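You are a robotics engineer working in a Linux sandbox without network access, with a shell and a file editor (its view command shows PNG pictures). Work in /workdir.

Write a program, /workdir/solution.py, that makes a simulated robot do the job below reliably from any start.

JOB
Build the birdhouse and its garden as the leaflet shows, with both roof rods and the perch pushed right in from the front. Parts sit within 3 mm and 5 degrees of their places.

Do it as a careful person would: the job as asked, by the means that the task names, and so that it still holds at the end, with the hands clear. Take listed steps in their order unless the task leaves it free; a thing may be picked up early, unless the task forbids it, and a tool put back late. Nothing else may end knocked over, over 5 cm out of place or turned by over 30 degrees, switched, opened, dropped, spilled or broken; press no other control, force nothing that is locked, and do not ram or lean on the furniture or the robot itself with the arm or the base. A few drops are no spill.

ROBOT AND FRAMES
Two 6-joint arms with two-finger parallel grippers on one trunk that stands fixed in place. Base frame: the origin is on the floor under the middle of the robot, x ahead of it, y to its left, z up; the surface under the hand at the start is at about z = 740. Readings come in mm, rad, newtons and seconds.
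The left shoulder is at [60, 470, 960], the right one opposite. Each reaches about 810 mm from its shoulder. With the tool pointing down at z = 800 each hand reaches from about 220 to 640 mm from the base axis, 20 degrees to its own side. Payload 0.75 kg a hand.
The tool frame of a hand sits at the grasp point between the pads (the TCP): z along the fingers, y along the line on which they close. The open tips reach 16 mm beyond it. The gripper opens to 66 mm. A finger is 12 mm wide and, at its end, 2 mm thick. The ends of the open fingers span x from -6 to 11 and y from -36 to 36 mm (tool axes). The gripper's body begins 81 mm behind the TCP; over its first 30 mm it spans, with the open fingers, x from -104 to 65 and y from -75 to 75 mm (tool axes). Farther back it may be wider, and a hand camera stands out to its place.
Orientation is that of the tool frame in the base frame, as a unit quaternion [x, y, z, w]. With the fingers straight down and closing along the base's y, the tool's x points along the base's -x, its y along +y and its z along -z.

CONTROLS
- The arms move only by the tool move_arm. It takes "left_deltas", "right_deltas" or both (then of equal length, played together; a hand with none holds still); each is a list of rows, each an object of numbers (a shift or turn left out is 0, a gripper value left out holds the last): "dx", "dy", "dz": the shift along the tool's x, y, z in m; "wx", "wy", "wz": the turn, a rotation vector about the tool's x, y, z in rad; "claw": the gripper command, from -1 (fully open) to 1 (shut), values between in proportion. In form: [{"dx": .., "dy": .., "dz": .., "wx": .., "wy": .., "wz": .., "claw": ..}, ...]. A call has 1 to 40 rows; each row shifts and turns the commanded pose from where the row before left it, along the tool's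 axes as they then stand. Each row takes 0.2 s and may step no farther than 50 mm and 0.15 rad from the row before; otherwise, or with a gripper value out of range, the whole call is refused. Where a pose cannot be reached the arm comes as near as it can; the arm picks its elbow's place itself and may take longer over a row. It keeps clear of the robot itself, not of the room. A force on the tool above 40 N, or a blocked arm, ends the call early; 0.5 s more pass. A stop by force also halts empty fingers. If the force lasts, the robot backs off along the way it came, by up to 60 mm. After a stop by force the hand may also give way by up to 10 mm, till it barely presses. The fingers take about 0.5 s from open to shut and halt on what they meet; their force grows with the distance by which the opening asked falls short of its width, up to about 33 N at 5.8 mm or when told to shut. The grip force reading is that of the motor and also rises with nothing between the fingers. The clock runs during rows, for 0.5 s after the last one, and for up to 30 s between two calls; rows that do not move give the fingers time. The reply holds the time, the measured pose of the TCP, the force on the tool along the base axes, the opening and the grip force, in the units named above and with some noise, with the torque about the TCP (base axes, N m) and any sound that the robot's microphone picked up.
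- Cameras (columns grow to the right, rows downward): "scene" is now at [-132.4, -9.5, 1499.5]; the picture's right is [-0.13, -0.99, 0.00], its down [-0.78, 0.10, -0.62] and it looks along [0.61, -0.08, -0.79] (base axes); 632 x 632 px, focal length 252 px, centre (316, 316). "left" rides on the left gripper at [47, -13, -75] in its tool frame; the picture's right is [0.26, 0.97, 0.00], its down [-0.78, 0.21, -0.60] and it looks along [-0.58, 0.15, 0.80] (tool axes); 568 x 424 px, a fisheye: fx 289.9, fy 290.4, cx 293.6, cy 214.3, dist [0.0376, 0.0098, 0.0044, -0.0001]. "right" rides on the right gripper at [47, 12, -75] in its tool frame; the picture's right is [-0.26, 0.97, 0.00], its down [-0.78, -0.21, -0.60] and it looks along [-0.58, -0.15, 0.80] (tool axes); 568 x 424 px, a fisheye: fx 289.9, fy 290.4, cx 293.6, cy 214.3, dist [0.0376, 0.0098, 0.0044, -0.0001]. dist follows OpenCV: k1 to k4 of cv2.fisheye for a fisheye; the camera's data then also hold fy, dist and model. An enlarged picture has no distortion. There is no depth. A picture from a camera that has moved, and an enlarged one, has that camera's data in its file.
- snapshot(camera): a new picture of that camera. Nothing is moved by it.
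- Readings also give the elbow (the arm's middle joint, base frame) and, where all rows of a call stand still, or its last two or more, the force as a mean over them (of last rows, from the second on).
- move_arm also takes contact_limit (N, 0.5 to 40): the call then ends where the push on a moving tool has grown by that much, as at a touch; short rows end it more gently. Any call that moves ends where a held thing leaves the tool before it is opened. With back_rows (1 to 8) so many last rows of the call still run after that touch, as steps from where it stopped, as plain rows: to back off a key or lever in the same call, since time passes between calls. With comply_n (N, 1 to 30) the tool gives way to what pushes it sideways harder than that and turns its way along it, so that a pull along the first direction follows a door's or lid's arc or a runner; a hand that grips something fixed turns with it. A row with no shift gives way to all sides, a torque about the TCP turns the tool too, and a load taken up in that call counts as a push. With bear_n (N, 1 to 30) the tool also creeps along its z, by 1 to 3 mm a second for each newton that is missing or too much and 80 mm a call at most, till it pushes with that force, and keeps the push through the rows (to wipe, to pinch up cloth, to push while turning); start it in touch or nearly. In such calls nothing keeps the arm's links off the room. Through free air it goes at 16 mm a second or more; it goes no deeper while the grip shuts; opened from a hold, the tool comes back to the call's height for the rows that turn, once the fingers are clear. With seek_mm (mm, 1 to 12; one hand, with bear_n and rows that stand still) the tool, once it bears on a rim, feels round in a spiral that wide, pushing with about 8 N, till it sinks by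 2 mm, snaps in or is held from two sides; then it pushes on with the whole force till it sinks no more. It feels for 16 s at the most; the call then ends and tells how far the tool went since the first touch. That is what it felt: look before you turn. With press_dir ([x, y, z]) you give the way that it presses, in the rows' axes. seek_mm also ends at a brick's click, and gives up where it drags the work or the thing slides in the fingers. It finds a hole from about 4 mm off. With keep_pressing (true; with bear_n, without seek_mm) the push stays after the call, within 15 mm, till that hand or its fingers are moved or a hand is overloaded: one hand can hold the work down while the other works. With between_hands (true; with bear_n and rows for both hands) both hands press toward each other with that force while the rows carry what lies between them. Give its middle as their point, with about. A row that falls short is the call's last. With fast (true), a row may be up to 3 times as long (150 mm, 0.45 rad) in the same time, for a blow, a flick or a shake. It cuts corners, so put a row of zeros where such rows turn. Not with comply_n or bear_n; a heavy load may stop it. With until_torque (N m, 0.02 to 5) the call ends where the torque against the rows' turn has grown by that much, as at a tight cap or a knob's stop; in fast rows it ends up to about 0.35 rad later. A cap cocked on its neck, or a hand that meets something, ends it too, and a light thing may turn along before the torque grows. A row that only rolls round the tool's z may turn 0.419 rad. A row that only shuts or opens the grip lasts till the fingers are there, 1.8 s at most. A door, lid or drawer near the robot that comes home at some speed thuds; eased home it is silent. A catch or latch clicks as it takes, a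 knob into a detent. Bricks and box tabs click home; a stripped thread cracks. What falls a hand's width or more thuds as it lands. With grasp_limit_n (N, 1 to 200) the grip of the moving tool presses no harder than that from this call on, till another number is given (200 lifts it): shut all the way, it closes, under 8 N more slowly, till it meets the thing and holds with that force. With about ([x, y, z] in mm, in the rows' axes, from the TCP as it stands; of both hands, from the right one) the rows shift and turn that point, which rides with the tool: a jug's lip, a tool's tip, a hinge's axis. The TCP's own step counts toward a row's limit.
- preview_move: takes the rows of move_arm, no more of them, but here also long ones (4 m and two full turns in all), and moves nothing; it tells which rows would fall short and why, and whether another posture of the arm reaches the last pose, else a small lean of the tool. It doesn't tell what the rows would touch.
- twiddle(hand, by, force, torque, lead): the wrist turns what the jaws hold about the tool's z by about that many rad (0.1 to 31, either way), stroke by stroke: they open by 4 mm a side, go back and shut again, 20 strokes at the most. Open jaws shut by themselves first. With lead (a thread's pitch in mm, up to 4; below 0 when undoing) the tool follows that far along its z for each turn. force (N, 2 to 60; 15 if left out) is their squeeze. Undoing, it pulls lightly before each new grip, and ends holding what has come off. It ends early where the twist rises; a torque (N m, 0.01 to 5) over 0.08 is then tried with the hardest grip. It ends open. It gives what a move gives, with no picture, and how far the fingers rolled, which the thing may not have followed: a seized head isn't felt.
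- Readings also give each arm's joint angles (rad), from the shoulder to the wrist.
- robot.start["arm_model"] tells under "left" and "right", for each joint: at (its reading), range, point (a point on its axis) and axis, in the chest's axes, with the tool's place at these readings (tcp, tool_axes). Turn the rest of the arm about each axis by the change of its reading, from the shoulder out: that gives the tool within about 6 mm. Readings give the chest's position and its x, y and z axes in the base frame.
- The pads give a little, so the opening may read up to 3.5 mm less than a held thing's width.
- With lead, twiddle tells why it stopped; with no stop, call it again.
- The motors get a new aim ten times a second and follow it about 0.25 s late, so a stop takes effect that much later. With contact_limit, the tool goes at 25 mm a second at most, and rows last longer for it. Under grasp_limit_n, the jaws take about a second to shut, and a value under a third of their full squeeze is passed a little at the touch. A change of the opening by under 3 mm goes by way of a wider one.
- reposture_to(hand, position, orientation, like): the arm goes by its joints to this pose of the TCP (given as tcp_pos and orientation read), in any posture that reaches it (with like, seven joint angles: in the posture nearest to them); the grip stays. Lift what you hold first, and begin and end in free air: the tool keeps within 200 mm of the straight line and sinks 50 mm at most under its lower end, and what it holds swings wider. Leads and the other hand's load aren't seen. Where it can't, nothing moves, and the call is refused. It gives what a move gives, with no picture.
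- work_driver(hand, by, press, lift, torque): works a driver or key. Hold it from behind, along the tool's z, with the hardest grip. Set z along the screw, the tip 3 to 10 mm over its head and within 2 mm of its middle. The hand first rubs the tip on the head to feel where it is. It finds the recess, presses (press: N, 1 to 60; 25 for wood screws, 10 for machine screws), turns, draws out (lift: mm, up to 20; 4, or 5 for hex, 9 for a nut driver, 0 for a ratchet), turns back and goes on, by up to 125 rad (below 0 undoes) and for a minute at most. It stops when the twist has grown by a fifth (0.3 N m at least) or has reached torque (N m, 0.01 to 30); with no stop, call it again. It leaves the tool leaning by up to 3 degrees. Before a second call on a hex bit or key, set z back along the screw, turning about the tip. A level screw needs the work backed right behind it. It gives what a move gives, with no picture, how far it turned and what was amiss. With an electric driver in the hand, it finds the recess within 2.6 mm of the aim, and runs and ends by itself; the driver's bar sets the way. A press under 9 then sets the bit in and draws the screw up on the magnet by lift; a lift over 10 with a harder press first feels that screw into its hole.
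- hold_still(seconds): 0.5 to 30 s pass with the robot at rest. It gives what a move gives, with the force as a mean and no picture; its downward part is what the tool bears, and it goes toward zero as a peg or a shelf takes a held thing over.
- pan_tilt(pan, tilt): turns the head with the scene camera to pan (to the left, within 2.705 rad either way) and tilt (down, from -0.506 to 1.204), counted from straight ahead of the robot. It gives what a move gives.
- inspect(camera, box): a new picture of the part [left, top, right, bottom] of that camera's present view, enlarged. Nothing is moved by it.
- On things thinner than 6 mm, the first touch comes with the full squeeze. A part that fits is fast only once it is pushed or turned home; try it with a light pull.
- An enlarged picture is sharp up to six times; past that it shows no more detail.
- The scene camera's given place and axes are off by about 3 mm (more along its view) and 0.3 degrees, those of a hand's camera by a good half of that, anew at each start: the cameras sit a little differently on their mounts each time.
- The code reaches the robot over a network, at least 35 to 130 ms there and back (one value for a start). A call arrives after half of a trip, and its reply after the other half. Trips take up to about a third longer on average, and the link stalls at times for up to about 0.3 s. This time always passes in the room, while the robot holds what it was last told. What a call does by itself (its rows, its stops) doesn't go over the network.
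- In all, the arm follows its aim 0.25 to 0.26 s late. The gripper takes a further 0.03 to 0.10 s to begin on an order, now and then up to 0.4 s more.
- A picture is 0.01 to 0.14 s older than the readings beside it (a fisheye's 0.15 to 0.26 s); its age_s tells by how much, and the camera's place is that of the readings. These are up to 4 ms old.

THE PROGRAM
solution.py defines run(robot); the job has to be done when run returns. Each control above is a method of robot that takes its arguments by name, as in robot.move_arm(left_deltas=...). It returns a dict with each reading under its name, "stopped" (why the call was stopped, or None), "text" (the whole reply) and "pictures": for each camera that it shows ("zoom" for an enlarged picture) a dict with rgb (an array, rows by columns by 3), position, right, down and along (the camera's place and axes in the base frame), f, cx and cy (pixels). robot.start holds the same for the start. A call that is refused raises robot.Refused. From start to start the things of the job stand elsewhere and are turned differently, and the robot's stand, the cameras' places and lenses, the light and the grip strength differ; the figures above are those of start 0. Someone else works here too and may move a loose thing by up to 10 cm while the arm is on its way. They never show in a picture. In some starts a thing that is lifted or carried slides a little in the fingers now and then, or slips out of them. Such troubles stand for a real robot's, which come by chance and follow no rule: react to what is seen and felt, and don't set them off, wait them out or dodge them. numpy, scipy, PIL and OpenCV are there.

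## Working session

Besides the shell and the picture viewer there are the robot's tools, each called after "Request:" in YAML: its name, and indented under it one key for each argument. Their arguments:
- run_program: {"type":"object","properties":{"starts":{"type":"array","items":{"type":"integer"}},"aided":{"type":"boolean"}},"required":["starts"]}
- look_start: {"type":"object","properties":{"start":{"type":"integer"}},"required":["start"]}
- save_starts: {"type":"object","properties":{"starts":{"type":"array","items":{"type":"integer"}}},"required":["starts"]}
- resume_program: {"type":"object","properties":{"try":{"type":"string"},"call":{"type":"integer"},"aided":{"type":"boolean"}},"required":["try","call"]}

Start 0 reads:
clock: 0.0
left_tcp_pos: [348.7, 48.5, 1005.9]
left_orientation: [0.003, 1.0, 0.007, -0.005]
left_wrist_force: [-0.3, 1.0, 0.4]
left_ft_torque: [0.04, -0.02, 0.03]
left_finger_gap: 65.9
left_finger_force: 0.0
left_joint angles: [0.97, 0.586, 0.0, 0.888, 0.002, 1.684, 0.965]
left_elbow: [181.4, 289.5, 1178.1]
right_tcp_pos: [351.1, -272.8, 1061.1]
right_orientation: [-0.002, 1.0, -0.004, -0.006]
right_wrist_force: [0.5, -0.4, -0.6]
right_ft_torque: [-0.02, 0.01, 0.02]
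right_finger_gap: 66.0
right_finger_force: 0.1
right_joint angles: [0.595, -0.017, 0.0, 1.588, 0.0, 1.585, 0.592]
right_elbow: [106.5, -441.1, 1262.0]
chest position: [-0.1, -0.2, 960.0]
chest axes: [[1.0, 0.0, 0.0], [0.0, 1.0, 0.0], [0.0, 0.0, 1.0]]
head pan, tilt: [-0.127, 0.906]
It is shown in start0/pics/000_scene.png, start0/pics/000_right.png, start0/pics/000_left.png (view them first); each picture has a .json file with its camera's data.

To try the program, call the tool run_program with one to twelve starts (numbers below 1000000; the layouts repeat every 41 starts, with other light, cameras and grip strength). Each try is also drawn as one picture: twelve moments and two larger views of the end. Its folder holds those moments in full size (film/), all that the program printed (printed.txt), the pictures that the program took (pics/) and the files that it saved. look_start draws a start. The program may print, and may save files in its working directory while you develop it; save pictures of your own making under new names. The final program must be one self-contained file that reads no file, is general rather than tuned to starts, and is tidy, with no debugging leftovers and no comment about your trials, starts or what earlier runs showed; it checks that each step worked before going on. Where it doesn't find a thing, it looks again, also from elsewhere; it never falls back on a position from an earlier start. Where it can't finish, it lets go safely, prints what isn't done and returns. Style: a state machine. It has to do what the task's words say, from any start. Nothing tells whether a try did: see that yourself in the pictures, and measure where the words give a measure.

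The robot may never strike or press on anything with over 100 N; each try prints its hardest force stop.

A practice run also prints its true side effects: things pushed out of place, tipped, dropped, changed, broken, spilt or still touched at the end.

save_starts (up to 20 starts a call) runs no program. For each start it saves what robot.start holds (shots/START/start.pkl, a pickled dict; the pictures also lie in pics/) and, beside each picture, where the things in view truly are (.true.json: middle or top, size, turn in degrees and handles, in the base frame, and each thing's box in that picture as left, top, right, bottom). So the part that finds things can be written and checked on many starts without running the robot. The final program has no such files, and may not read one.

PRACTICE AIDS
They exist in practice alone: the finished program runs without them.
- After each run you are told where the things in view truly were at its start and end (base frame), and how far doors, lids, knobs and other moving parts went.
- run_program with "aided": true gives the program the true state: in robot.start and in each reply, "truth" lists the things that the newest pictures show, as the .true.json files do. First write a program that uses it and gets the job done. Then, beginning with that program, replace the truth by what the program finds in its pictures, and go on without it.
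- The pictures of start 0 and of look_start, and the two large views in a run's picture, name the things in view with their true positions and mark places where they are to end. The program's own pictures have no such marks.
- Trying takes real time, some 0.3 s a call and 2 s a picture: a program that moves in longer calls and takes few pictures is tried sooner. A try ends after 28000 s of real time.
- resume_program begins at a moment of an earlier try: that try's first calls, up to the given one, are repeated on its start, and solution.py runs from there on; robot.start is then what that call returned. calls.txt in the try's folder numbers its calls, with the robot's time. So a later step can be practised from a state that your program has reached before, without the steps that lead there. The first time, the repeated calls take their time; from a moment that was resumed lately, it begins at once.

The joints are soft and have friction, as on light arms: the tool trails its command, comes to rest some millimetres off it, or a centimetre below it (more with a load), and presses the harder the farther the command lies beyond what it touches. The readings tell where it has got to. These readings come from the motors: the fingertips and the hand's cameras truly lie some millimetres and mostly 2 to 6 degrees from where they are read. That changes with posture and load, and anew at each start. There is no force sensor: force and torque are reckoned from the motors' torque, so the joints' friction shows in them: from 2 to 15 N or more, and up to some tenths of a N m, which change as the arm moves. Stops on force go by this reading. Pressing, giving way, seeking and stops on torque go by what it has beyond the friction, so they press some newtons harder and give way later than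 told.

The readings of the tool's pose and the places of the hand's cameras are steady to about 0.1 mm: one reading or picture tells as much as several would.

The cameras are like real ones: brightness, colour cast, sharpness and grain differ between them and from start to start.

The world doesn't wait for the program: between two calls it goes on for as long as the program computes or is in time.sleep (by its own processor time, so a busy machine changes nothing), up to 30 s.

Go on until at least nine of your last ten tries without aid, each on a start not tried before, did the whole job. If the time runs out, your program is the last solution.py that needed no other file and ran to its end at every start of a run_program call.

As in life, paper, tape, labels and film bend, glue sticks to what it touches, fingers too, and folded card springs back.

```bash
cd /workdir; ls -laR . | head -50; for f in start0/pics/*.json; do echo $f; cat $f; echo; done; nproc; free -g; python3 -V
```

```text
.:
total 16
drwxr-xr-x  4 agent agent 4096 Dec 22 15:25 .
drwxr-xr-x 22 root  root  4096 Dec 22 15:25 ..
drwxr-xr-x  2 agent agent 4096 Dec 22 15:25 pics
drwxr-xr-x  3 agent agent 4096 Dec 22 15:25 start0

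./pics:
total 8
drwxr-xr-x 2 agent agent 4096 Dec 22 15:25 .
drwxr-xr-x 4 agent agent 4096 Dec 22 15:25 ..

./start0:
total 12
drwxr-xr-x 3 agent agent 4096 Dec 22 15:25 .
drwxr-xr-x 4 agent agent 4096 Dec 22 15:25 ..
drwxr-xr-x 2 agent agent 4096 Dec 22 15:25 pics

./start0/pics:
total 1212
drwxr-xr-x 2 agent agent   4096 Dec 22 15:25 .
drwxr-xr-x 3 agent agent   4096 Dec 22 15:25 ..
-rw-r--r-- 1 agent agent    269 Jan  1  1970 000_left.json
-rw-r--r-- 1 agent agent 328503 Jan  1  1970 000_left.png
-rw-r--r-- 1 agent agent    274 Jan  1  1970 000_right.json
-rw-r--r-- 1 agent agent 327334 Jan  1  1970 000_right.png
-rw-r--r-- 1 agent agent    195 Jan  1  1970 000_scene.json
-rw-r--r-- 1 agent agent 557636 Jan  1  1970 000_scene.png
start0/pics/000_left.json
{"position": [301.6, 36.0, 1081.8], "right": [-0.2504, 0.968, 0.0148], "down": [0.782, 0.1933, 0.5925], "along": [0.5707, 0.1599, -0.8054], "f": 289.9, "cx": 293.6, "cy": 214.3, "fy": 290.4, "dist": [0.0376, 0.0098, 0.0044, -0.0001], "model": "fisheye", "age_s": 0.162}
start0/pics/000_right.json
{"position": [304.8, -259.4, 1136.6], "right": [0.2536, 0.9672, -0.0125], "down": [0.7824, -0.1975, 0.5907], "along": [0.5688, -0.1596, -0.8069], "f": 289.9, "cx": 293.6, "cy": 214.3, "fy": 290.4, "dist": [0.0376, 0.0098, 0.0044, -0.0001], "model": "fisheye", "age_s": 0.19}
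start0/pics/000_scene.json
{"position": [-132.4, -9.5, 1499.5], "right": [-0.1263, -0.992, 0.0], "down": [-0.781, 0.0994, -0.6165], "along": [0.6116, -0.0779, -0.7873], "f": 252.4, "cx": 316.0, "cy": 316.0, "age_s": 0.097}
2
               total        used        free      shared  buff/cache   available
Mem:               3           0           3           0           0           3
Swap:              0           0           0
Python 3.13.15
```

View /workdir/start0/pics/000_scene.png

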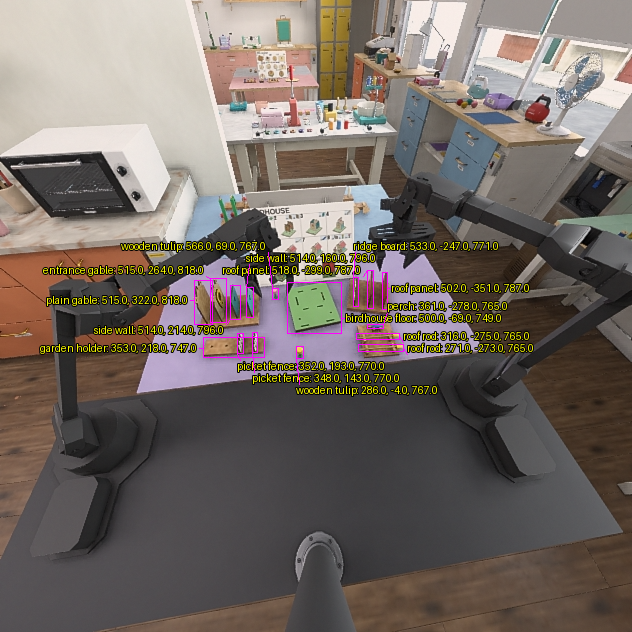

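View /workdir/start0/pics/000_right.png

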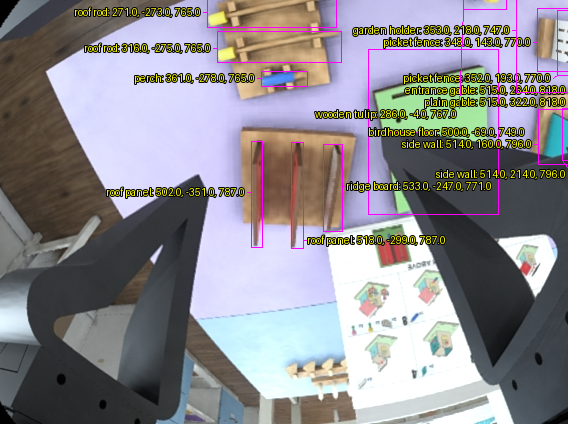

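View /workdir/start0/pics/000_left.png

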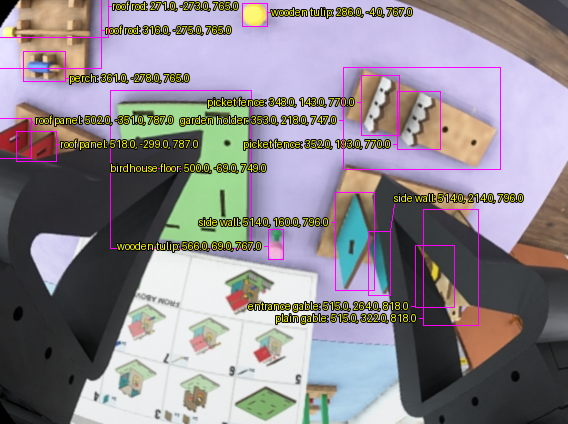

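Request:
save_starts:
  starts: [0,1,2,3,4,5,6,7,8,9,10,11,12,13,14,15,16,17,18,19]

```text
shots/0: start.pkl, pics/000_scene.true.json, pics/000_right.true.json, pics/000_left.true.json
shots/1: start.pkl, pics/000_scene.true.json, pics/000_right.true.json, pics/000_left.true.json
shots/2: start.pkl, pics/000_scene.true.json, pics/000_right.true.json, pics/000_left.true.json
shots/3: start.pkl, pics/000_scene.true.json, pics/000_right.true.json, pics/000_left.true.json
shots/4: start.pkl, pics/000_scene.true.json, pics/000_right.true.json, pics/000_left.true.json
shots/5: start.pkl, pics/000_scene.true.json, pics/000_right.true.json, pics/000_left.true.json
shots/6: start.pkl, pics/000_scene.true.json, pics/000_right.true.json, pics/000_left.true.json
shots/7: start.pkl, pics/000_scene.true.json, pics/000_right.true.json, pics/000_left.true.json
shots/8: start.pkl, pics/000_scene.true.json, pics/000_right.true.json, pics/000_left.true.json
shots/9: start.pkl, pics/000_scene.true.json, pics/000_right.true.json, pics/000_left.true.json
shots/10: start.pkl, pics/000_scene.true.json, pics/000_right.true.json, pics/000_left.true.json
shots/11: start.pkl, pics/000_scene.true.json, pics/000_right.true.json, pics/000_left.true.json
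shots/12: start.pkl, pics/000_scene.true.json, pics/000_right.true.json, pics/000_left.true.json
shots/13: start.pkl, pics/000_scene.true.json, pics/000_right.true.json, pics/000_left.true.json
shots/14: start.pkl, pics/000_scene.true.json, pics/000_right.true.json, pics/000_left.true.json
shots/15: start.pkl, pics/000_scene.true.json, pics/000_right.true.json, pics/000_left.true.json
shots/16: start.pkl, pics/000_scene.true.json, pics/000_right.true.json, pics/000_left.true.json
shots/17: start.pkl, pics/000_scene.true.json, pics/000_right.true.json, pics/000_left.true.json
shots/18: start.pkl, pics/000_scene.true.json, pics/000_right.true.json, pics/000_left.true.json
shots/19: start.pkl, pics/000_scene.true.json, pics/000_right.true.json, pics/000_left.true.json
```

```bash
cd /workdir; ls -R shots/0; cat shots/0/pics/000_scene.true.json; echo; python3 -c "
import pickle
d=pickle.load(open('shots/0/start.pkl','rb'))
for k,v in d.items():
    if k!='pictures': print(k,':',v)
for k,v in d['pictures'].items():
    print(k,{a:(b if a!='rgb' else b.shape) for a,b in v.items()})
"; pip list 2>/dev/null
```

```text
shots/0:
pics
start.pkl

shots/0/pics:
000_left.json
000_left.png
000_left.true.json
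000_right.json
000_right.png
000_right.true.json
000_scene.json
000_scene.png
000_scene.true.json
{"time_s": 0.0, "things": [{"name": "birdhouse floor", "centre": [500.0, -69.0, 749.0], "size": [170.0, 210.0, 18.0], "yaw": -83.0, "tilt": 0, "foot_top_z": [740.0, 758.0], "box": [287, 282, 341, 333]}, {"name": "plain gable", "centre": [515.0, 322.0, 818.0], "size": [110.0, 6.0, 143.0], "yaw": 0.0, "tilt": 0, "foot_top_z": [746.0, 890.0], "box": [194, 280, 212, 324]}, {"name": "entrance gable", "centre": [515.0, 264.0, 818.0], "size": [110.0, 12.0, 143.0], "yaw": 0.0, "tilt": 0, "foot_top_z": [746.0, 890.0], "box": [210, 278, 226, 322]}, {"name": "side wall", "centre": [514.0, 214.0, 796.0], "size": [87.0, 6.0, 100.0], "yaw": 0.0, "tilt": 0, "foot_top_z": [746.0, 846.0], "box": [230, 285, 240, 319]}, {"name": "roof panel", "centre": [518.0, -299.0, 787.0], "size": [84.0, 130.0, 6.0], "yaw": 159.0, "tilt": 90, "foot_top_z": [745.0, 829.0], "box": [367, 270, 373, 308]}, {"name": "side wall", "centre": [514.0, 160.0, 796.0], "size": [87.0, 6.0, 100.0], "yaw": 0.0, "tilt": 0, "foot_top_z": [746.0, 846.0], "box": [246, 287, 253, 317]}, {"name": "roof panel", "centre": [502.0, -351.0, 787.0], "size": [84.0, 130.0, 6.0], "yaw": 159.0, "tilt": 90, "foot_top_z": [745.0, 829.0], "box": [382, 272, 387, 309]}, {"name": "ridge board", "centre": [533.0, -247.0, 771.0], "size": [130.0, 6.0, 52.0], "yaw": -17.0, "tilt": 0, "foot_top_z": [745.0, 797.0], "box": [353, 277, 358, 306]}, {"name": "picket fence", "centre": [352.0, 193.0, 770.0], "size": [60.0, 6.0, 47.0], "yaw": -4.0, "tilt": 0, "foot_top_z": [746.0, 793.0], "box": [237, 333, 243, 353]}, {"name": "wooden tulip", "centre": [566.0, 69.0, 767.0], "size": [22.0, 22.0, 54.0], "yaw": -84.0, "tilt": 0, "foot_top_z": [740.0, 794.0], "box":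 [272, 288, 278, 299]}, {"name": "picket fence", "centre": [348.0, 143.0, 770.0], "size": [60.0, 6.0, 47.0], "yaw": -4.0, "tilt": 0, "foot_top_z": [746.0, 793.0], "box": [252, 332, 257, 352]}, {"name": "wooden tulip", "centre": [286.0, -4.0, 767.0], "size": [22.0, 22.0, 54.0], "yaw": 74.0, "tilt": 0, "foot_top_z": [740.0, 794.0], "box": [296, 346, 303, 358]}, {"name": "roof rod", "centre": [316.0, -275.0, 765.0], "size": [14.0, 148.0, 14.0], "yaw": -2.0, "tilt": 11, "foot_top_z": [757.0, 773.0], "box": [356, 333, 399, 339]}, {"name": "roof rod", "centre": [271.0, -273.0, 765.0], "size": [14.0, 148.0, 14.0], "yaw": -2.0, "tilt": 11, "foot_top_z": [757.0, 773.0], "box": [358, 344, 403, 351]}, {"name": "perch", "centre": [361.0, -278.0, 765.0], "size": [13.0, 56.0, 13.0], "yaw": -2.0, "tilt": 5, "foot_top_z": [758.0, 772.0], "box": [367, 324, 383, 328]}, {"name": "garden holder", "centre": [353.0, 218.0, 747.0], "size": [200.0, 60.0, 15.0], "yaw": -94.0, "tilt": 0, "foot_top_z": [740.0, 755.0], "box": [203, 337, 264, 357]}]}
stopped : None
text : clock: 0.0
left_tcp_pos: [348.7, 48.5, 1005.9]
left_orientation: [0.003, 1.0, 0.007, -0.005]
left_wrist_force: [-0.3, 1.0, 0.4]
left_ft_torque: [0.04, -0.02, 0.03]
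left_finger_gap: 65.9
left_finger_force: 0.0
left_joint angles: [0.97, 0.586, 0.0, 0.888, 0.002, 1.684, 0.965]
left_elbow: [181.4, 289.5, 1178.1]
right_tcp_pos: [351.1, -272.8, 1061.1]
right_orientation: [-0.002, 1.0, -0.004, -0.006]
right_wrist_force: [0.5, -0.4, -0.6]
right_ft_torque: [-0.02, 0.01, 0.02]
right_finger_gap: 66.0
right_finger_force: 0.1
right_joint angles: [0.595, -0.017, 0.0, 1.588, 0.0, 1.585, 0.592]
right_elbow: [106.5, -441.1, 1262.0]
chest position: [-0.1, -0.2, 960.0]
chest axes: [[1.0, 0.0, 0.0], [0.0, 1.0, 0.0], [0.0, 0.0, 1.0]]
head pan, tilt: [-0.127, 0.906]
clock : 0.0
left_tcp_pos : [348.7, 48.5, 1005.9]
left_orientation : [0.003, 1.0, 0.007, -0.005]
left_wrist_force : [-0.3, 1.0, 0.4]
left_ft_torque : [0.04, -0.02, 0.03]
left_finger_gap : 65.9
left_finger_force : 0.0
left_joint angles : [0.97, 0.586, 0.0, 0.888, 0.002, 1.684, 0.965]
left_elbow : [181.4, 289.5, 1178.1]
right_tcp_pos : [351.1, -272.8, 1061.1]
right_orientation : [-0.002, 1.0, -0.004, -0.006]
right_wrist_force : [0.5, -0.4, -0.6]
right_ft_torque : [-0.02, 0.01, 0.02]
right_finger_gap : 66.0
right_finger_force : 0.1
right_joint angles : [0.595, -0.017, 0.0, 1.588, 0.0, 1.585, 0.592]
right_elbow : [106.5, -441.1, 1262.0]
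chest position : [-0.1, -0.2, 960.0]
chest axes : [[1.0, 0.0, 0.0], [0.0, 1.0, 0.0], [0.0, 0.0, 1.0]]
head pan, tilt : [-0.127, 0.906]
arm_model : {'left': {'at': [0.97005, 0.58695, 0.0, 0.88785, 0.00105, 1.68477, 0.96464], 'range': [[-3.05433, 3.05433], [-1.81514, 1.22173], [0.0, 0.0], [0.03491, 3.10669], [-3.05433, 3.05433], [-1.8326, 2.19911], [-3.05433, 3.05433]], 'point': [[60.0, 470.0, -48.1], [60.0, 470.0, 0.0], [60.0, 470.0, 0.0], [181.9, 292.1, 216.8], [294.5, 127.8, 236.0], [350.8, 45.7, 245.6], [349.6, 47.2, 140.9]], 'axis': [[0.0, 0.0, -1.0], [0.8249, 0.5653, 0.0], [0.0, 0.0, 0.0], [0.8249, 0.5653, 0.0], [-0.5627, 0.8211, -0.0959], [0.8249, 0.5652, -0.0011], [0.011, -0.0141, 0.9998]], 'slides': [False, False, False, False, False, False, False], 'tcp': [348.6, 48.6, 45.9], 'tool_axes': [[-0.9999, 0.0045, 0.0103], [0.0047, 0.9999, 0.0141], [-0.0102, 0.0141, -0.9998]]}, 'right': {'at': [0.59586, -0.01728, 0.0, 1.58895, -0.00052, 1.58528, 0.59167], 'range': [[-3.05433, 3.05433], [-1.81514, 1.22173], [0.0, 0.0], [0.03491, 3.10669], [-3.05433, 3.05433], [-1.8326, 2.19911], [-3.05433, 3.05433]], 'point': [[60.0, -470.0, -48.0], [60.0, -470.0, 0.0], [60.0, -470.0, 0.0], [105.0, -439.5, 301.0], [270.5, -327.3, 300.8], [353.3, -271.1, 300.7], [352.0, -272.1, 196.0]], 'axis': [[0.0, 0.0, 1.0], [-0.5612, 0.8277, 0.0], [0.0, 0.0, 0.0], [-0.5612, 0.8277, 0.0], [0.8277, 0.5612, -0.0009], [-0.5612, 0.8277, -0.0004], [-0.0125, -0.009, -0.9999]], 'slides': [False, False, False, False, False, False, False], 'tcp': [350.9, -272.9, 101.0], 'tool_axes': [[-0.9999, -0.0034, 0.0117], [-0.0035, 1.0, -0.0089], [-0.0117, -0.009, -0.9999]]}}
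scene {'position': array([-132.4,   -9.5, 1499.5]), 'right': array([-0.1263, -0.992 ,  0.    ]), 'down': array([-0.781 ,  0.0994, -0.6165]), 'along': array([ 0.6116, -0.0779, -0.7873]), 'f': 252.4, 'cx': 316.0, 'cy': 316.0, 'age_s': 0.097, 'rgb': (632, 632, 3)}
right {'position': array([ 304.8, -259.4, 1136.6]), 'right': array([ 0.2536,  0.9672, -0.0125]), 'down': array([ 0.7824, -0.1975,  0.5907]), 'along': array([ 0.5688, -0.1596, -0.8069]), 'f': 289.9, 'cx': 293.6, 'cy': 214.3, 'fy': 290.4, 'dist': array([ 0.0376,  0.0098,  0.0044, -0.0001]), 'model': 'fisheye', 'age_s': 0.19, 'rgb': (424, 568, 3)}
left {'position': array([ 301.6,   36. , 1081.8]), 'right': array([-0.2504,  0.968 ,  0.0148]), 'down': array([0.782 , 0.1933, 0.5925]), 'along': array([ 0.5707,  0.1599, -0.8054]), 'f': 289.9, 'cx': 293.6, 'cy': 214.3, 'fy': 290.4, 'dist': array([ 0.0376,  0.0098,  0.0044, -0.0001]), 'model': 'fisheye', 'age_s': 0.162, 'rgb': (424, 568, 3)}
```

View /workdir/shots/0/pics/000_scene.png

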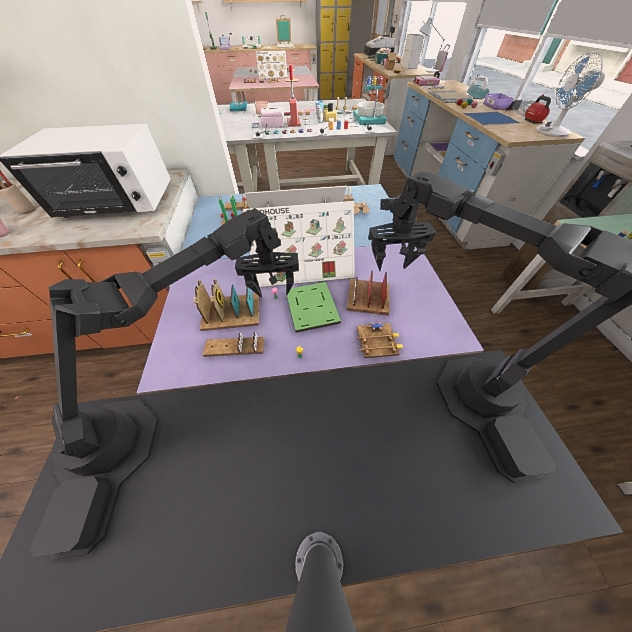

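```bash
cd /workdir; cat > solution.py <<'EOF'
import numpy as np, pickle
def run(robot):
    print(robot.start.get('truth'))
    r=robot.move_arm(left_deltas=[{'dy':0.04,'dz':-0.015,'dx':0.01}]*9,right_deltas=[{'dy':-0.02,'dz':-0.005}]*9)
    print(r['text']); print(r.keys()); print(r['pictures'].keys())
    for box in ([245,195,365,295],[245,200,305,260],[295,200,360,265],[245,240,360,295],[190,270,270,340],[280,275,345,340],[340,260,400,320],[195,315,275,375],[350,315,410,365],[260,280,290,310]):
        r=robot.inspect(camera='scene',box=box)
        print(r['text'], r.keys(), {k:v for k,v in r['pictures']['zoom'].items() if k!='rgb'}, r['pictures']['zoom']['rgb'].shape)
EOF
```

```text
(no output)
```

Request:
run_program:
  starts: [0]
  aided: true

```text
start 0: the program ran to its end; ended at 4 s after 11 calls; force stops 0; side effects: none; picture: runs/002_start0/film.png
truly, at the start (base frame, mm): birdhouse floor middle [500.0, -69.0, 749.0], turned -83.0 degrees; plain gable middle [515.0, 322.0, 818.0], turned 0.0 degrees; entrance gable middle [515.0, 264.0, 818.0], turned 0.0 degrees; side wall middle [514.0, 214.0, 796.0], turned 0.0 degrees; roof panel middle [518.0, -299.0, 787.0], turned 159.0 degrees; side wall middle [514.0, 160.0, 796.0], turned 0.0 degrees; roof panel middle [502.0, -351.0, 787.0], turned 159.0 degrees; ridge board middle [533.0, -247.0, 771.0], turned -17.0 degrees; picket fence middle [352.0, 193.0, 770.0], turned -4.0 degrees; wooden tulip middle [566.0, 69.0, 767.0], turned -84.0 degrees; picket fence middle [348.0, 143.0, 770.0], turned -4.0 degrees; wooden tulip middle [286.0, -4.0, 767.0], turned 74.0 degrees; roof rod middle [316.0, -275.0, 765.0], turned -2.0 degrees; roof rod middle [271.0, -273.0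, 765.0], turned -2.0 degrees; perch middle [361.0, -278.0, 765.0], turned -2.0 degrees; garden holder middle [353.0, 218.0, 747.0], turned -94.0 degrees
truly, at the end (base frame, mm): birdhouse floor middle [500.0, -69.0, 749.0], turned -83.0 degrees; plain gable middle [515.0, 322.0, 818.0], turned 0.0 degrees; entrance gable middle [515.0, 264.0, 818.0], turned 0.0 degrees; side wall middle [514.0, 214.0, 796.0], turned 0.0 degrees; roof panel middle [518.0, -299.0, 787.0], turned 159.0 degrees; side wall middle [514.0, 160.0, 796.0], turned 0.0 degrees; roof panel middle [502.0, -351.0, 787.0], turned 159.0 degrees; ridge board middle [533.0, -247.0, 771.0], turned -17.0 degrees; picket fence middle [352.0, 193.0, 770.0], turned -4.0 degrees; wooden tulip middle [566.0, 69.0, 767.0], turned -84.0 degrees; picket fence middle [348.0, 143.0, 770.0], turned -4.0 degrees; wooden tulip middle [286.0, -4.0, 767.0], turned 74.0 degrees; roof rod middle [316.0, -275.0, 765.0], turned -2.0 degrees; roof rod middle [271.0, -273.0, 765.0], turned -2.0 degrees; perch middle [361.0, -278.0, 765.0], turned -2.0 degrees; rod rest middle [316.0, -279.0, 754.0], turned -2.0 degrees
]), 'along': array([ 0.6116, -0.0779, -0.7873]), 'f': 1386.9, 'cx': 390.2, 'cy': 582.5, 'age_s': 0.111} (632, 632, 3)
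7.90 times; it has an f, cx and cy of its own dict_keys(['stopped', 'text', '7.90 times; it has an f, cx and cy of its own', 'truth', 'pictures']) {'position': array([-132.4,   -9.5, 1499.5]), 'right': array([-0.1263, -0.992 ,  0.    ]), 'down': array([-0.781 ,  0.0994, -0.6165]), 'along': array([ 0.6116, -0.0779, -0.7873]), 'f': 1993.7, 'cx': 995.4, 'cy': 402.9, 'age_s': 0.084} (632, 632, 3)
9.72 times; it has an f, cx and cy of its own dict_keys(['stopped', 'text', '9.72 times; it has an f, cx and cy of its own', 'truth', 'pictures']) {'position': array([-132.4,   -9.5, 1499.5]), 'right': array([-0.1263, -0.992 ,  0.    ]), 'down': array([-0.781 ,  0.0994, -0.6165]), 'along': array([ 0.6116, -0.0779, -0.7873]), 'f': 2453.7, 'cx': 350.0, 'cy': 398.6, 'age_s': 0.104} (632, 632, 3)
10.53 times; it has an f, cx and cy of its own dict_keys(['stopped', 'text', '10.53 times; it has an f, cx and cy of its own', 'truth', 'pictures']) {'position': array([-132.4,   -9.5, 1499.5]), 'right': array([-0.1263, -0.992 ,  0.    ]), 'down': array([-0.781 ,  0.0994, -0.6165]), 'along': array([ 0.6116, -0.0779, -0.7873]), 'f': 2658.2, 'cx': -252.8, 'cy': 589.9, 'age_s': 0.111} (632, 632, 3)
7.90 times; it has an f, cx and cy of its own dict_keys(['stopped', 'text', '7.90 times; it has an f, cx and cy of its own', 'truth', 'pictures']) {'position': array([-132.4,   -9.5, 1499.5]), 'right': array([-0.1263, -0.992 ,  0.    ]), 'down': array([-0.781 ,  0.0994, -0.6165]), 'along': array([ 0.6116, -0.0779, -0.7873]), 'f': 1993.7, 'cx': 955.9, 'cy': 86.9, 'age_s': 0.098} (632, 632, 3)
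10.53 times; it has an f, cx and cy of its own dict_keys(['stopped', 'text', '10.53 times; it has an f, cx and cy of its own', 'truth', 'pictures']) {'position': array([-132.4,   -9.5, 1499.5]), 'right': array([-0.1263, -0.992 ,  0.    ]), 'down': array([-0.781 ,  0.0994, -0.6165]), 'along': array([ 0.6116, -0.0779, -0.7873]), 'f': 2658.2, 'cx': -358.1, 'cy': 63.2, 'age_s': 0.084} (632, 632, 3)
16.00 times; it has an f, cx and cy of its own dict_keys(['stopped', 'text', '16.00 times; it has an f, cx and cy of its own', 'truth', 'pictures']) {'position': array([-132.4,   -9.5, 1499.5]), 'right': array([-0.1263, -0.992 ,  0.    ]), 'down': array([-0.781 ,  0.0994, -0.6165]), 'along': array([ 0.6116, -0.0779, -0.7873]), 'f': 4037.8, 'cx': 972.0, 'cy': 652.0, 'age_s': 0.081} (632, 632, 3)
```

```bash
cd /workdir; ls -R runs/002_start0; cat runs/002_start0/calls.txt; head -c 6000 runs/002_start0/printed.txt
```

```text
runs/002_start0:
calls.txt
film
film.png
pics
printed.txt
solution.py

runs/002_start0/film:
00_0s.png
01_0s.png
02_0s.png
03_0s.png
04_0s.png
05_0s.png
06_4s.png
07_4s.png
08_4s.png
09_4s.png
10_4s.png
11_4s.png

runs/002_start0/pics:
000_left.json
000_left.png
000_right.json
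000_right.png
000_scene.json
000_scene.png
002_zoom.json
002_zoom.png
003_zoom.json
003_zoom.png
004_zoom.json
004_zoom.png
005_zoom.json
005_zoom.png
006_zoom.json
006_zoom.png
007_zoom.json
007_zoom.png
008_zoom.json
008_zoom.png
009_zoom.json
009_zoom.png
010_zoom.json
010_zoom.png
011_zoom.json
011_zoom.png
1 2.5 s move_arm
2 2.6 s inspect
3 2.7 s inspect
4 2.9 s inspect
5 3.0 s inspect
6 3.1 s inspect
7 3.2 s inspect
8 3.4 s inspect
9 3.5 s inspect
10 3.6 s inspect
11 3.8 s inspect
[{'name': 'birdhouse floor', 'centre': [500.0, -69.0, 749.0], 'size': [170.0, 210.0, 18.0], 'yaw': -83.0, 'tilt': 0, 'foot_top_z': [740.0, 758.0]}, {'name': 'plain gable', 'centre': [515.0, 322.0, 818.0], 'size': [110.0, 6.0, 143.0], 'yaw': 0.0, 'tilt': 0, 'foot_top_z': [746.0, 890.0]}, {'name': 'entrance gable', 'centre': [515.0, 264.0, 818.0], 'size': [110.0, 12.0, 143.0], 'yaw': 0.0, 'tilt': 0, 'foot_top_z': [746.0, 890.0]}, {'name': 'side wall', 'centre': [514.0, 214.0, 796.0], 'size': [87.0, 6.0, 100.0], 'yaw': 0.0, 'tilt': 0, 'foot_top_z': [746.0, 846.0]}, {'name': 'roof panel', 'centre': [518.0, -299.0, 787.0], 'size': [84.0, 130.0, 6.0], 'yaw': 159.0, 'tilt': 90, 'foot_top_z': [745.0, 829.0]}, {'name': 'side wall', 'centre': [514.0, 160.0, 796.0], 'size': [87.0, 6.0, 100.0], 'yaw': 0.0, 'tilt': 0, 'foot_top_z': [746.0, 846.0]}, {'name': 'roof panel', 'centre': [502.0, -351.0, 787.0], 'size': [84.0, 130.0, 6.0], 'yaw': 159.0, 'tilt': 90, 'foot_top_z': [745.0, 829.0]}, {'name': 'ridge board', 'centre': [533.0, -247.0, 771.0], 'size': [130.0, 6.0, 52.0], 'yaw': -17.0, 'tilt': 0, 'foot_top_z': [745.0, 797.0]}, {'name': 'picket fence', 'centre': [352.0, 193.0, 770.0], 'size': [60.0, 6.0, 47.0], 'yaw': -4.0, 'tilt': 0, 'foot_top_z': [746.0, 793.0]}, {'name': 'wooden tulip', 'centre': [566.0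, 69.0, 767.0], 'size': [22.0, 22.0, 54.0], 'yaw': -84.0, 'tilt': 0, 'foot_top_z': [740.0, 794.0]}, {'name': 'picket fence', 'centre': [348.0, 143.0, 770.0], 'size': [60.0, 6.0, 47.0], 'yaw': -4.0, 'tilt': 0, 'foot_top_z': [746.0, 793.0]}, {'name': 'wooden tulip', 'centre': [286.0, -4.0, 767.0], 'size': [22.0, 22.0, 54.0], 'yaw': 74.0, 'tilt': 0, 'foot_top_z': [740.0, 794.0]}, {'name': 'roof rod', 'centre': [316.0, -275.0, 765.0], 'size': [14.0, 148.0, 14.0], 'yaw': -2.0, 'tilt': 11, 'foot_top_z': [757.0, 773.0]}, {'name': 'roof rod', 'centre': [271.0, -273.0, 765.0], 'size': [14.0, 148.0, 14.0], 'yaw': -2.0, 'tilt': 11, 'foot_top_z': [757.0, 773.0]}, {'name': 'perch', 'centre': [361.0, -278.0, 765.0], 'size': [13.0, 56.0, 13.0], 'yaw': -2.0, 'tilt': 5, 'foot_top_z': [758.0, 772.0]}, {'name': 'garden holder', 'centre': [353.0, 218.0, 747.0], 'size': [200.0, 60.0, 15.0], 'yaw': -94.0, 'tilt': 0, 'foot_top_z': [740.0, 755.0]}]
clock: 2.5
left_tcp_pos: [263.1, 406.2, 1141.4]
left_orientation: [0.002, 1.0, 0.001, -0.003]
left_wrist_force: [4.0, -1.0, 1.1]
left_ft_torque: [0.0, -0.23, 0.06]
left_finger_gap: 65.9
left_finger_force: 0.2
left_joint angles: [0.304, -0.438, 0.0, 1.724, 0.0, 1.864, 0.3]
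left_elbow: [-9.8, 491.3, 1257.1]
right_tcp_pos: [352.0, -451.3, 1101.2]
right_orientation: [-0.001, 1.0, -0.002, -0.016]
right_wrist_force: [0.1, 0.2, -5.9]
right_ft_torque: [-0.04, -0.31, -0.05]
right_finger_gap: 66.0
right_finger_force: 0.1
right_joint angles: [0.065, -0.194, 0.0, 1.646, -0.002, 1.721, 0.063]
right_elbow: [60.6, -467.8, 1264.0]
left joints allow a turn about the tool's z of: [3.316, -2.618]
right joints allow a turn about the tool's z of: [2.967, -2.967]
chest position: [-0.1, -0.2, 960.0]
chest axes: [[1.0, 0.0, 0.0], [0.0, 1.0, 0.0], [0.0, 0.0, 1.0]]
head pan, tilt: [-0.127, 0.906]
dict_keys(['stopped', 'text', 'clock', 'left_tcp_pos', 'left_orientation', 'left_wrist_force', 'left_ft_torque', 'left_finger_gap', 'left_finger_force', 'left_joint angles', 'left_elbow', 'right_tcp_pos', 'right_orientation', 'right_wrist_force', 'right_ft_torque', 'right_finger_gap', 'right_finger_force', 'right_joint angles', 'right_elbow', "left joints allow a turn about the tool's z of", "right joints allow a turn about the tool's z of", 'chest position', 'chest axes', 'head pan, tilt', 'truth', 'pictures'])
dict_keys([])
5.27 times; it has an f, cx and cy of its own dict_keys(['stopped', 'text', '5.27 times; it has an f, cx and cy of its own', 'truth', 'pictures']) {'position': array([-132.4,   -9.5, 1499.5]), 'right': array([-0.1263, -0.992 ,  0.    ]), 'down': array([-0.781 ,  0.0994, -0.6165]), 'along': array([ 0.6116, -0.0779, -0.7873]), 'f': 1329.1, 'cx': 373.9, 'cy': 689.9, 'age_s': 0.108} (632, 632, 3)
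10.53 times; it has an f, cx and cy of its own dict_keys(['stopped', 'text', '10.53 times; it has an f, cx and cy of its own', 'truth', 'pictures']) {'position': array([-132.4,   -9.5, 1499.5]), 'right': array([-0.1263, -0.992 ,  0.    ]), 'down': array([-0.781 ,  0.0994, -0.6165]), 'along': array([ 0.6116, -0.0779, -0.7873]), 'f': 2658.2, 'cx': 747.9, 'cy': 1221.9, 'age_s': 0.094} (632, 632, 3)
9.72 times; it has an f, cx and cy of its own dict_keys(['stopped', 'text', '9.72 times; it has an f, cx and cy of its own', 'truth', 'pictures']) {'position': array([-132.4,   -9.5, 1499.5]), 'right': array([-0.1263, -0.992 ,  0.    ]), 'down': array([-0.781 ,  0.0994, -0.6165]), 'along': array([ 0.6116, -0.0779, -0.7873]), 'f': 2453.7, 'cx': 204.2, 'cy': 1127.9, 'age_s': 0.091} (632, 632, 3)
5.49 times; it has an f, cx and cy of its own dict_keys(['stopped', 'text', '5.49 times; it has an f, cx and cy of its own', 'truth', 'pictures']) {'position': array([-132.4,   -9.5, 1499.5]), 'right': array([-0.1263, -0.992 ,  0.    ]), 'down': array([-0.781 ,  0.0994, -0.6165]), 'along': array([ 0.6116, -0.0779, -0.7873]), 'f': 1386.9, 'cx': 390.2, 'cy': 582.5, 'age_s': 0.111} (632, 632, 3)
7.90 times; it has an f, cx and cy of its own dict_keys(['stopped', 'text', '7.90 times; it has an f, cx and cy of its own', 'truth', 'pictures']) {'position': array([-132.4,   -9.5, 1499.5]), 'right': array([-0.1263, -0.992 ,  0.    ]), 'down': array([-0.781 ,  0.0994, -0.6165]), 'along': array([ 0.6116, -0.0779, -0.7873]), 'f': 1993.7, 'cx': 995.4, 'cy': 402.9, 'age_s': 0.084} (632, 632, 3)
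9.72 times; it has an f, cx and cy of its own dict_keys(['stopped', 'text', '9.72 times; it has an f, cx and cy of its own', 'truth', 'pictures']) {'position': array([-132.4,   -9.5, 1499.5]), 'right': array([-0.1263, -0.992 ,  0.    ]), 'down': array([-0.781 ,  0.0994, -0.6165]), 'along': array([ 0.6116, -0.0779, -0.7873]), 'f': 2453.7, 'cx': 35
```

View /workdir/runs/002_start0/film.png

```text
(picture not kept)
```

```bash
cd /workdir; mkdir -p tools v; cat > tools/mont.py <<'EOF'
import sys
from PIL import Image, ImageDraw
def mont(files,out,cols=2,scale=1.0,label=True):
    ims=[Image.open(f).convert('RGB') if isinstance(f,str) else Image.fromarray(f) for f in files]
    ims=[i.resize((int(i.width*scale),int(i.height*scale)),Image.LANCZOS) for i in ims]
    w=max(i.width for i in ims);h=max(i.height for i in ims)
    rows=(len(ims)+cols-1)//cols
    M=Image.new('RGB',(w*cols,h*rows))
    d=ImageDraw.Draw(M)
    for k,i in enumerate(ims):
        M.paste(i,((k%cols)*w,(k//cols)*h))
        if label and isinstance(files[k],str): d.text(((k%cols)*w+3,(k//cols)*h+3),'/'.join(files[k].split('/')[-3::2]),fill=(255,255,0),stroke_width=1,stroke_fill=(0,0,0))
    M.save(out)
if __name__=='__main__':
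    mont(sys.argv[4:],sys.argv[1],int(sys.argv[2]),float(sys.argv[3]))
EOF
P=runs/002_start0/pics; python3 tools/mont.py v/a.png 2 1 $P/002_zoom.png $P/003_zoom.png $P/004_zoom.png $P/005_zoom.png;  python3 tools/mont.py v/b.png 3 0.8 $P/006_zoom.png $P/007_zoom.png $P/008_zoom.png $P/009_zoom.png $P/010_zoom.png $P/011_zoom.png
```

```text
(no output)
```

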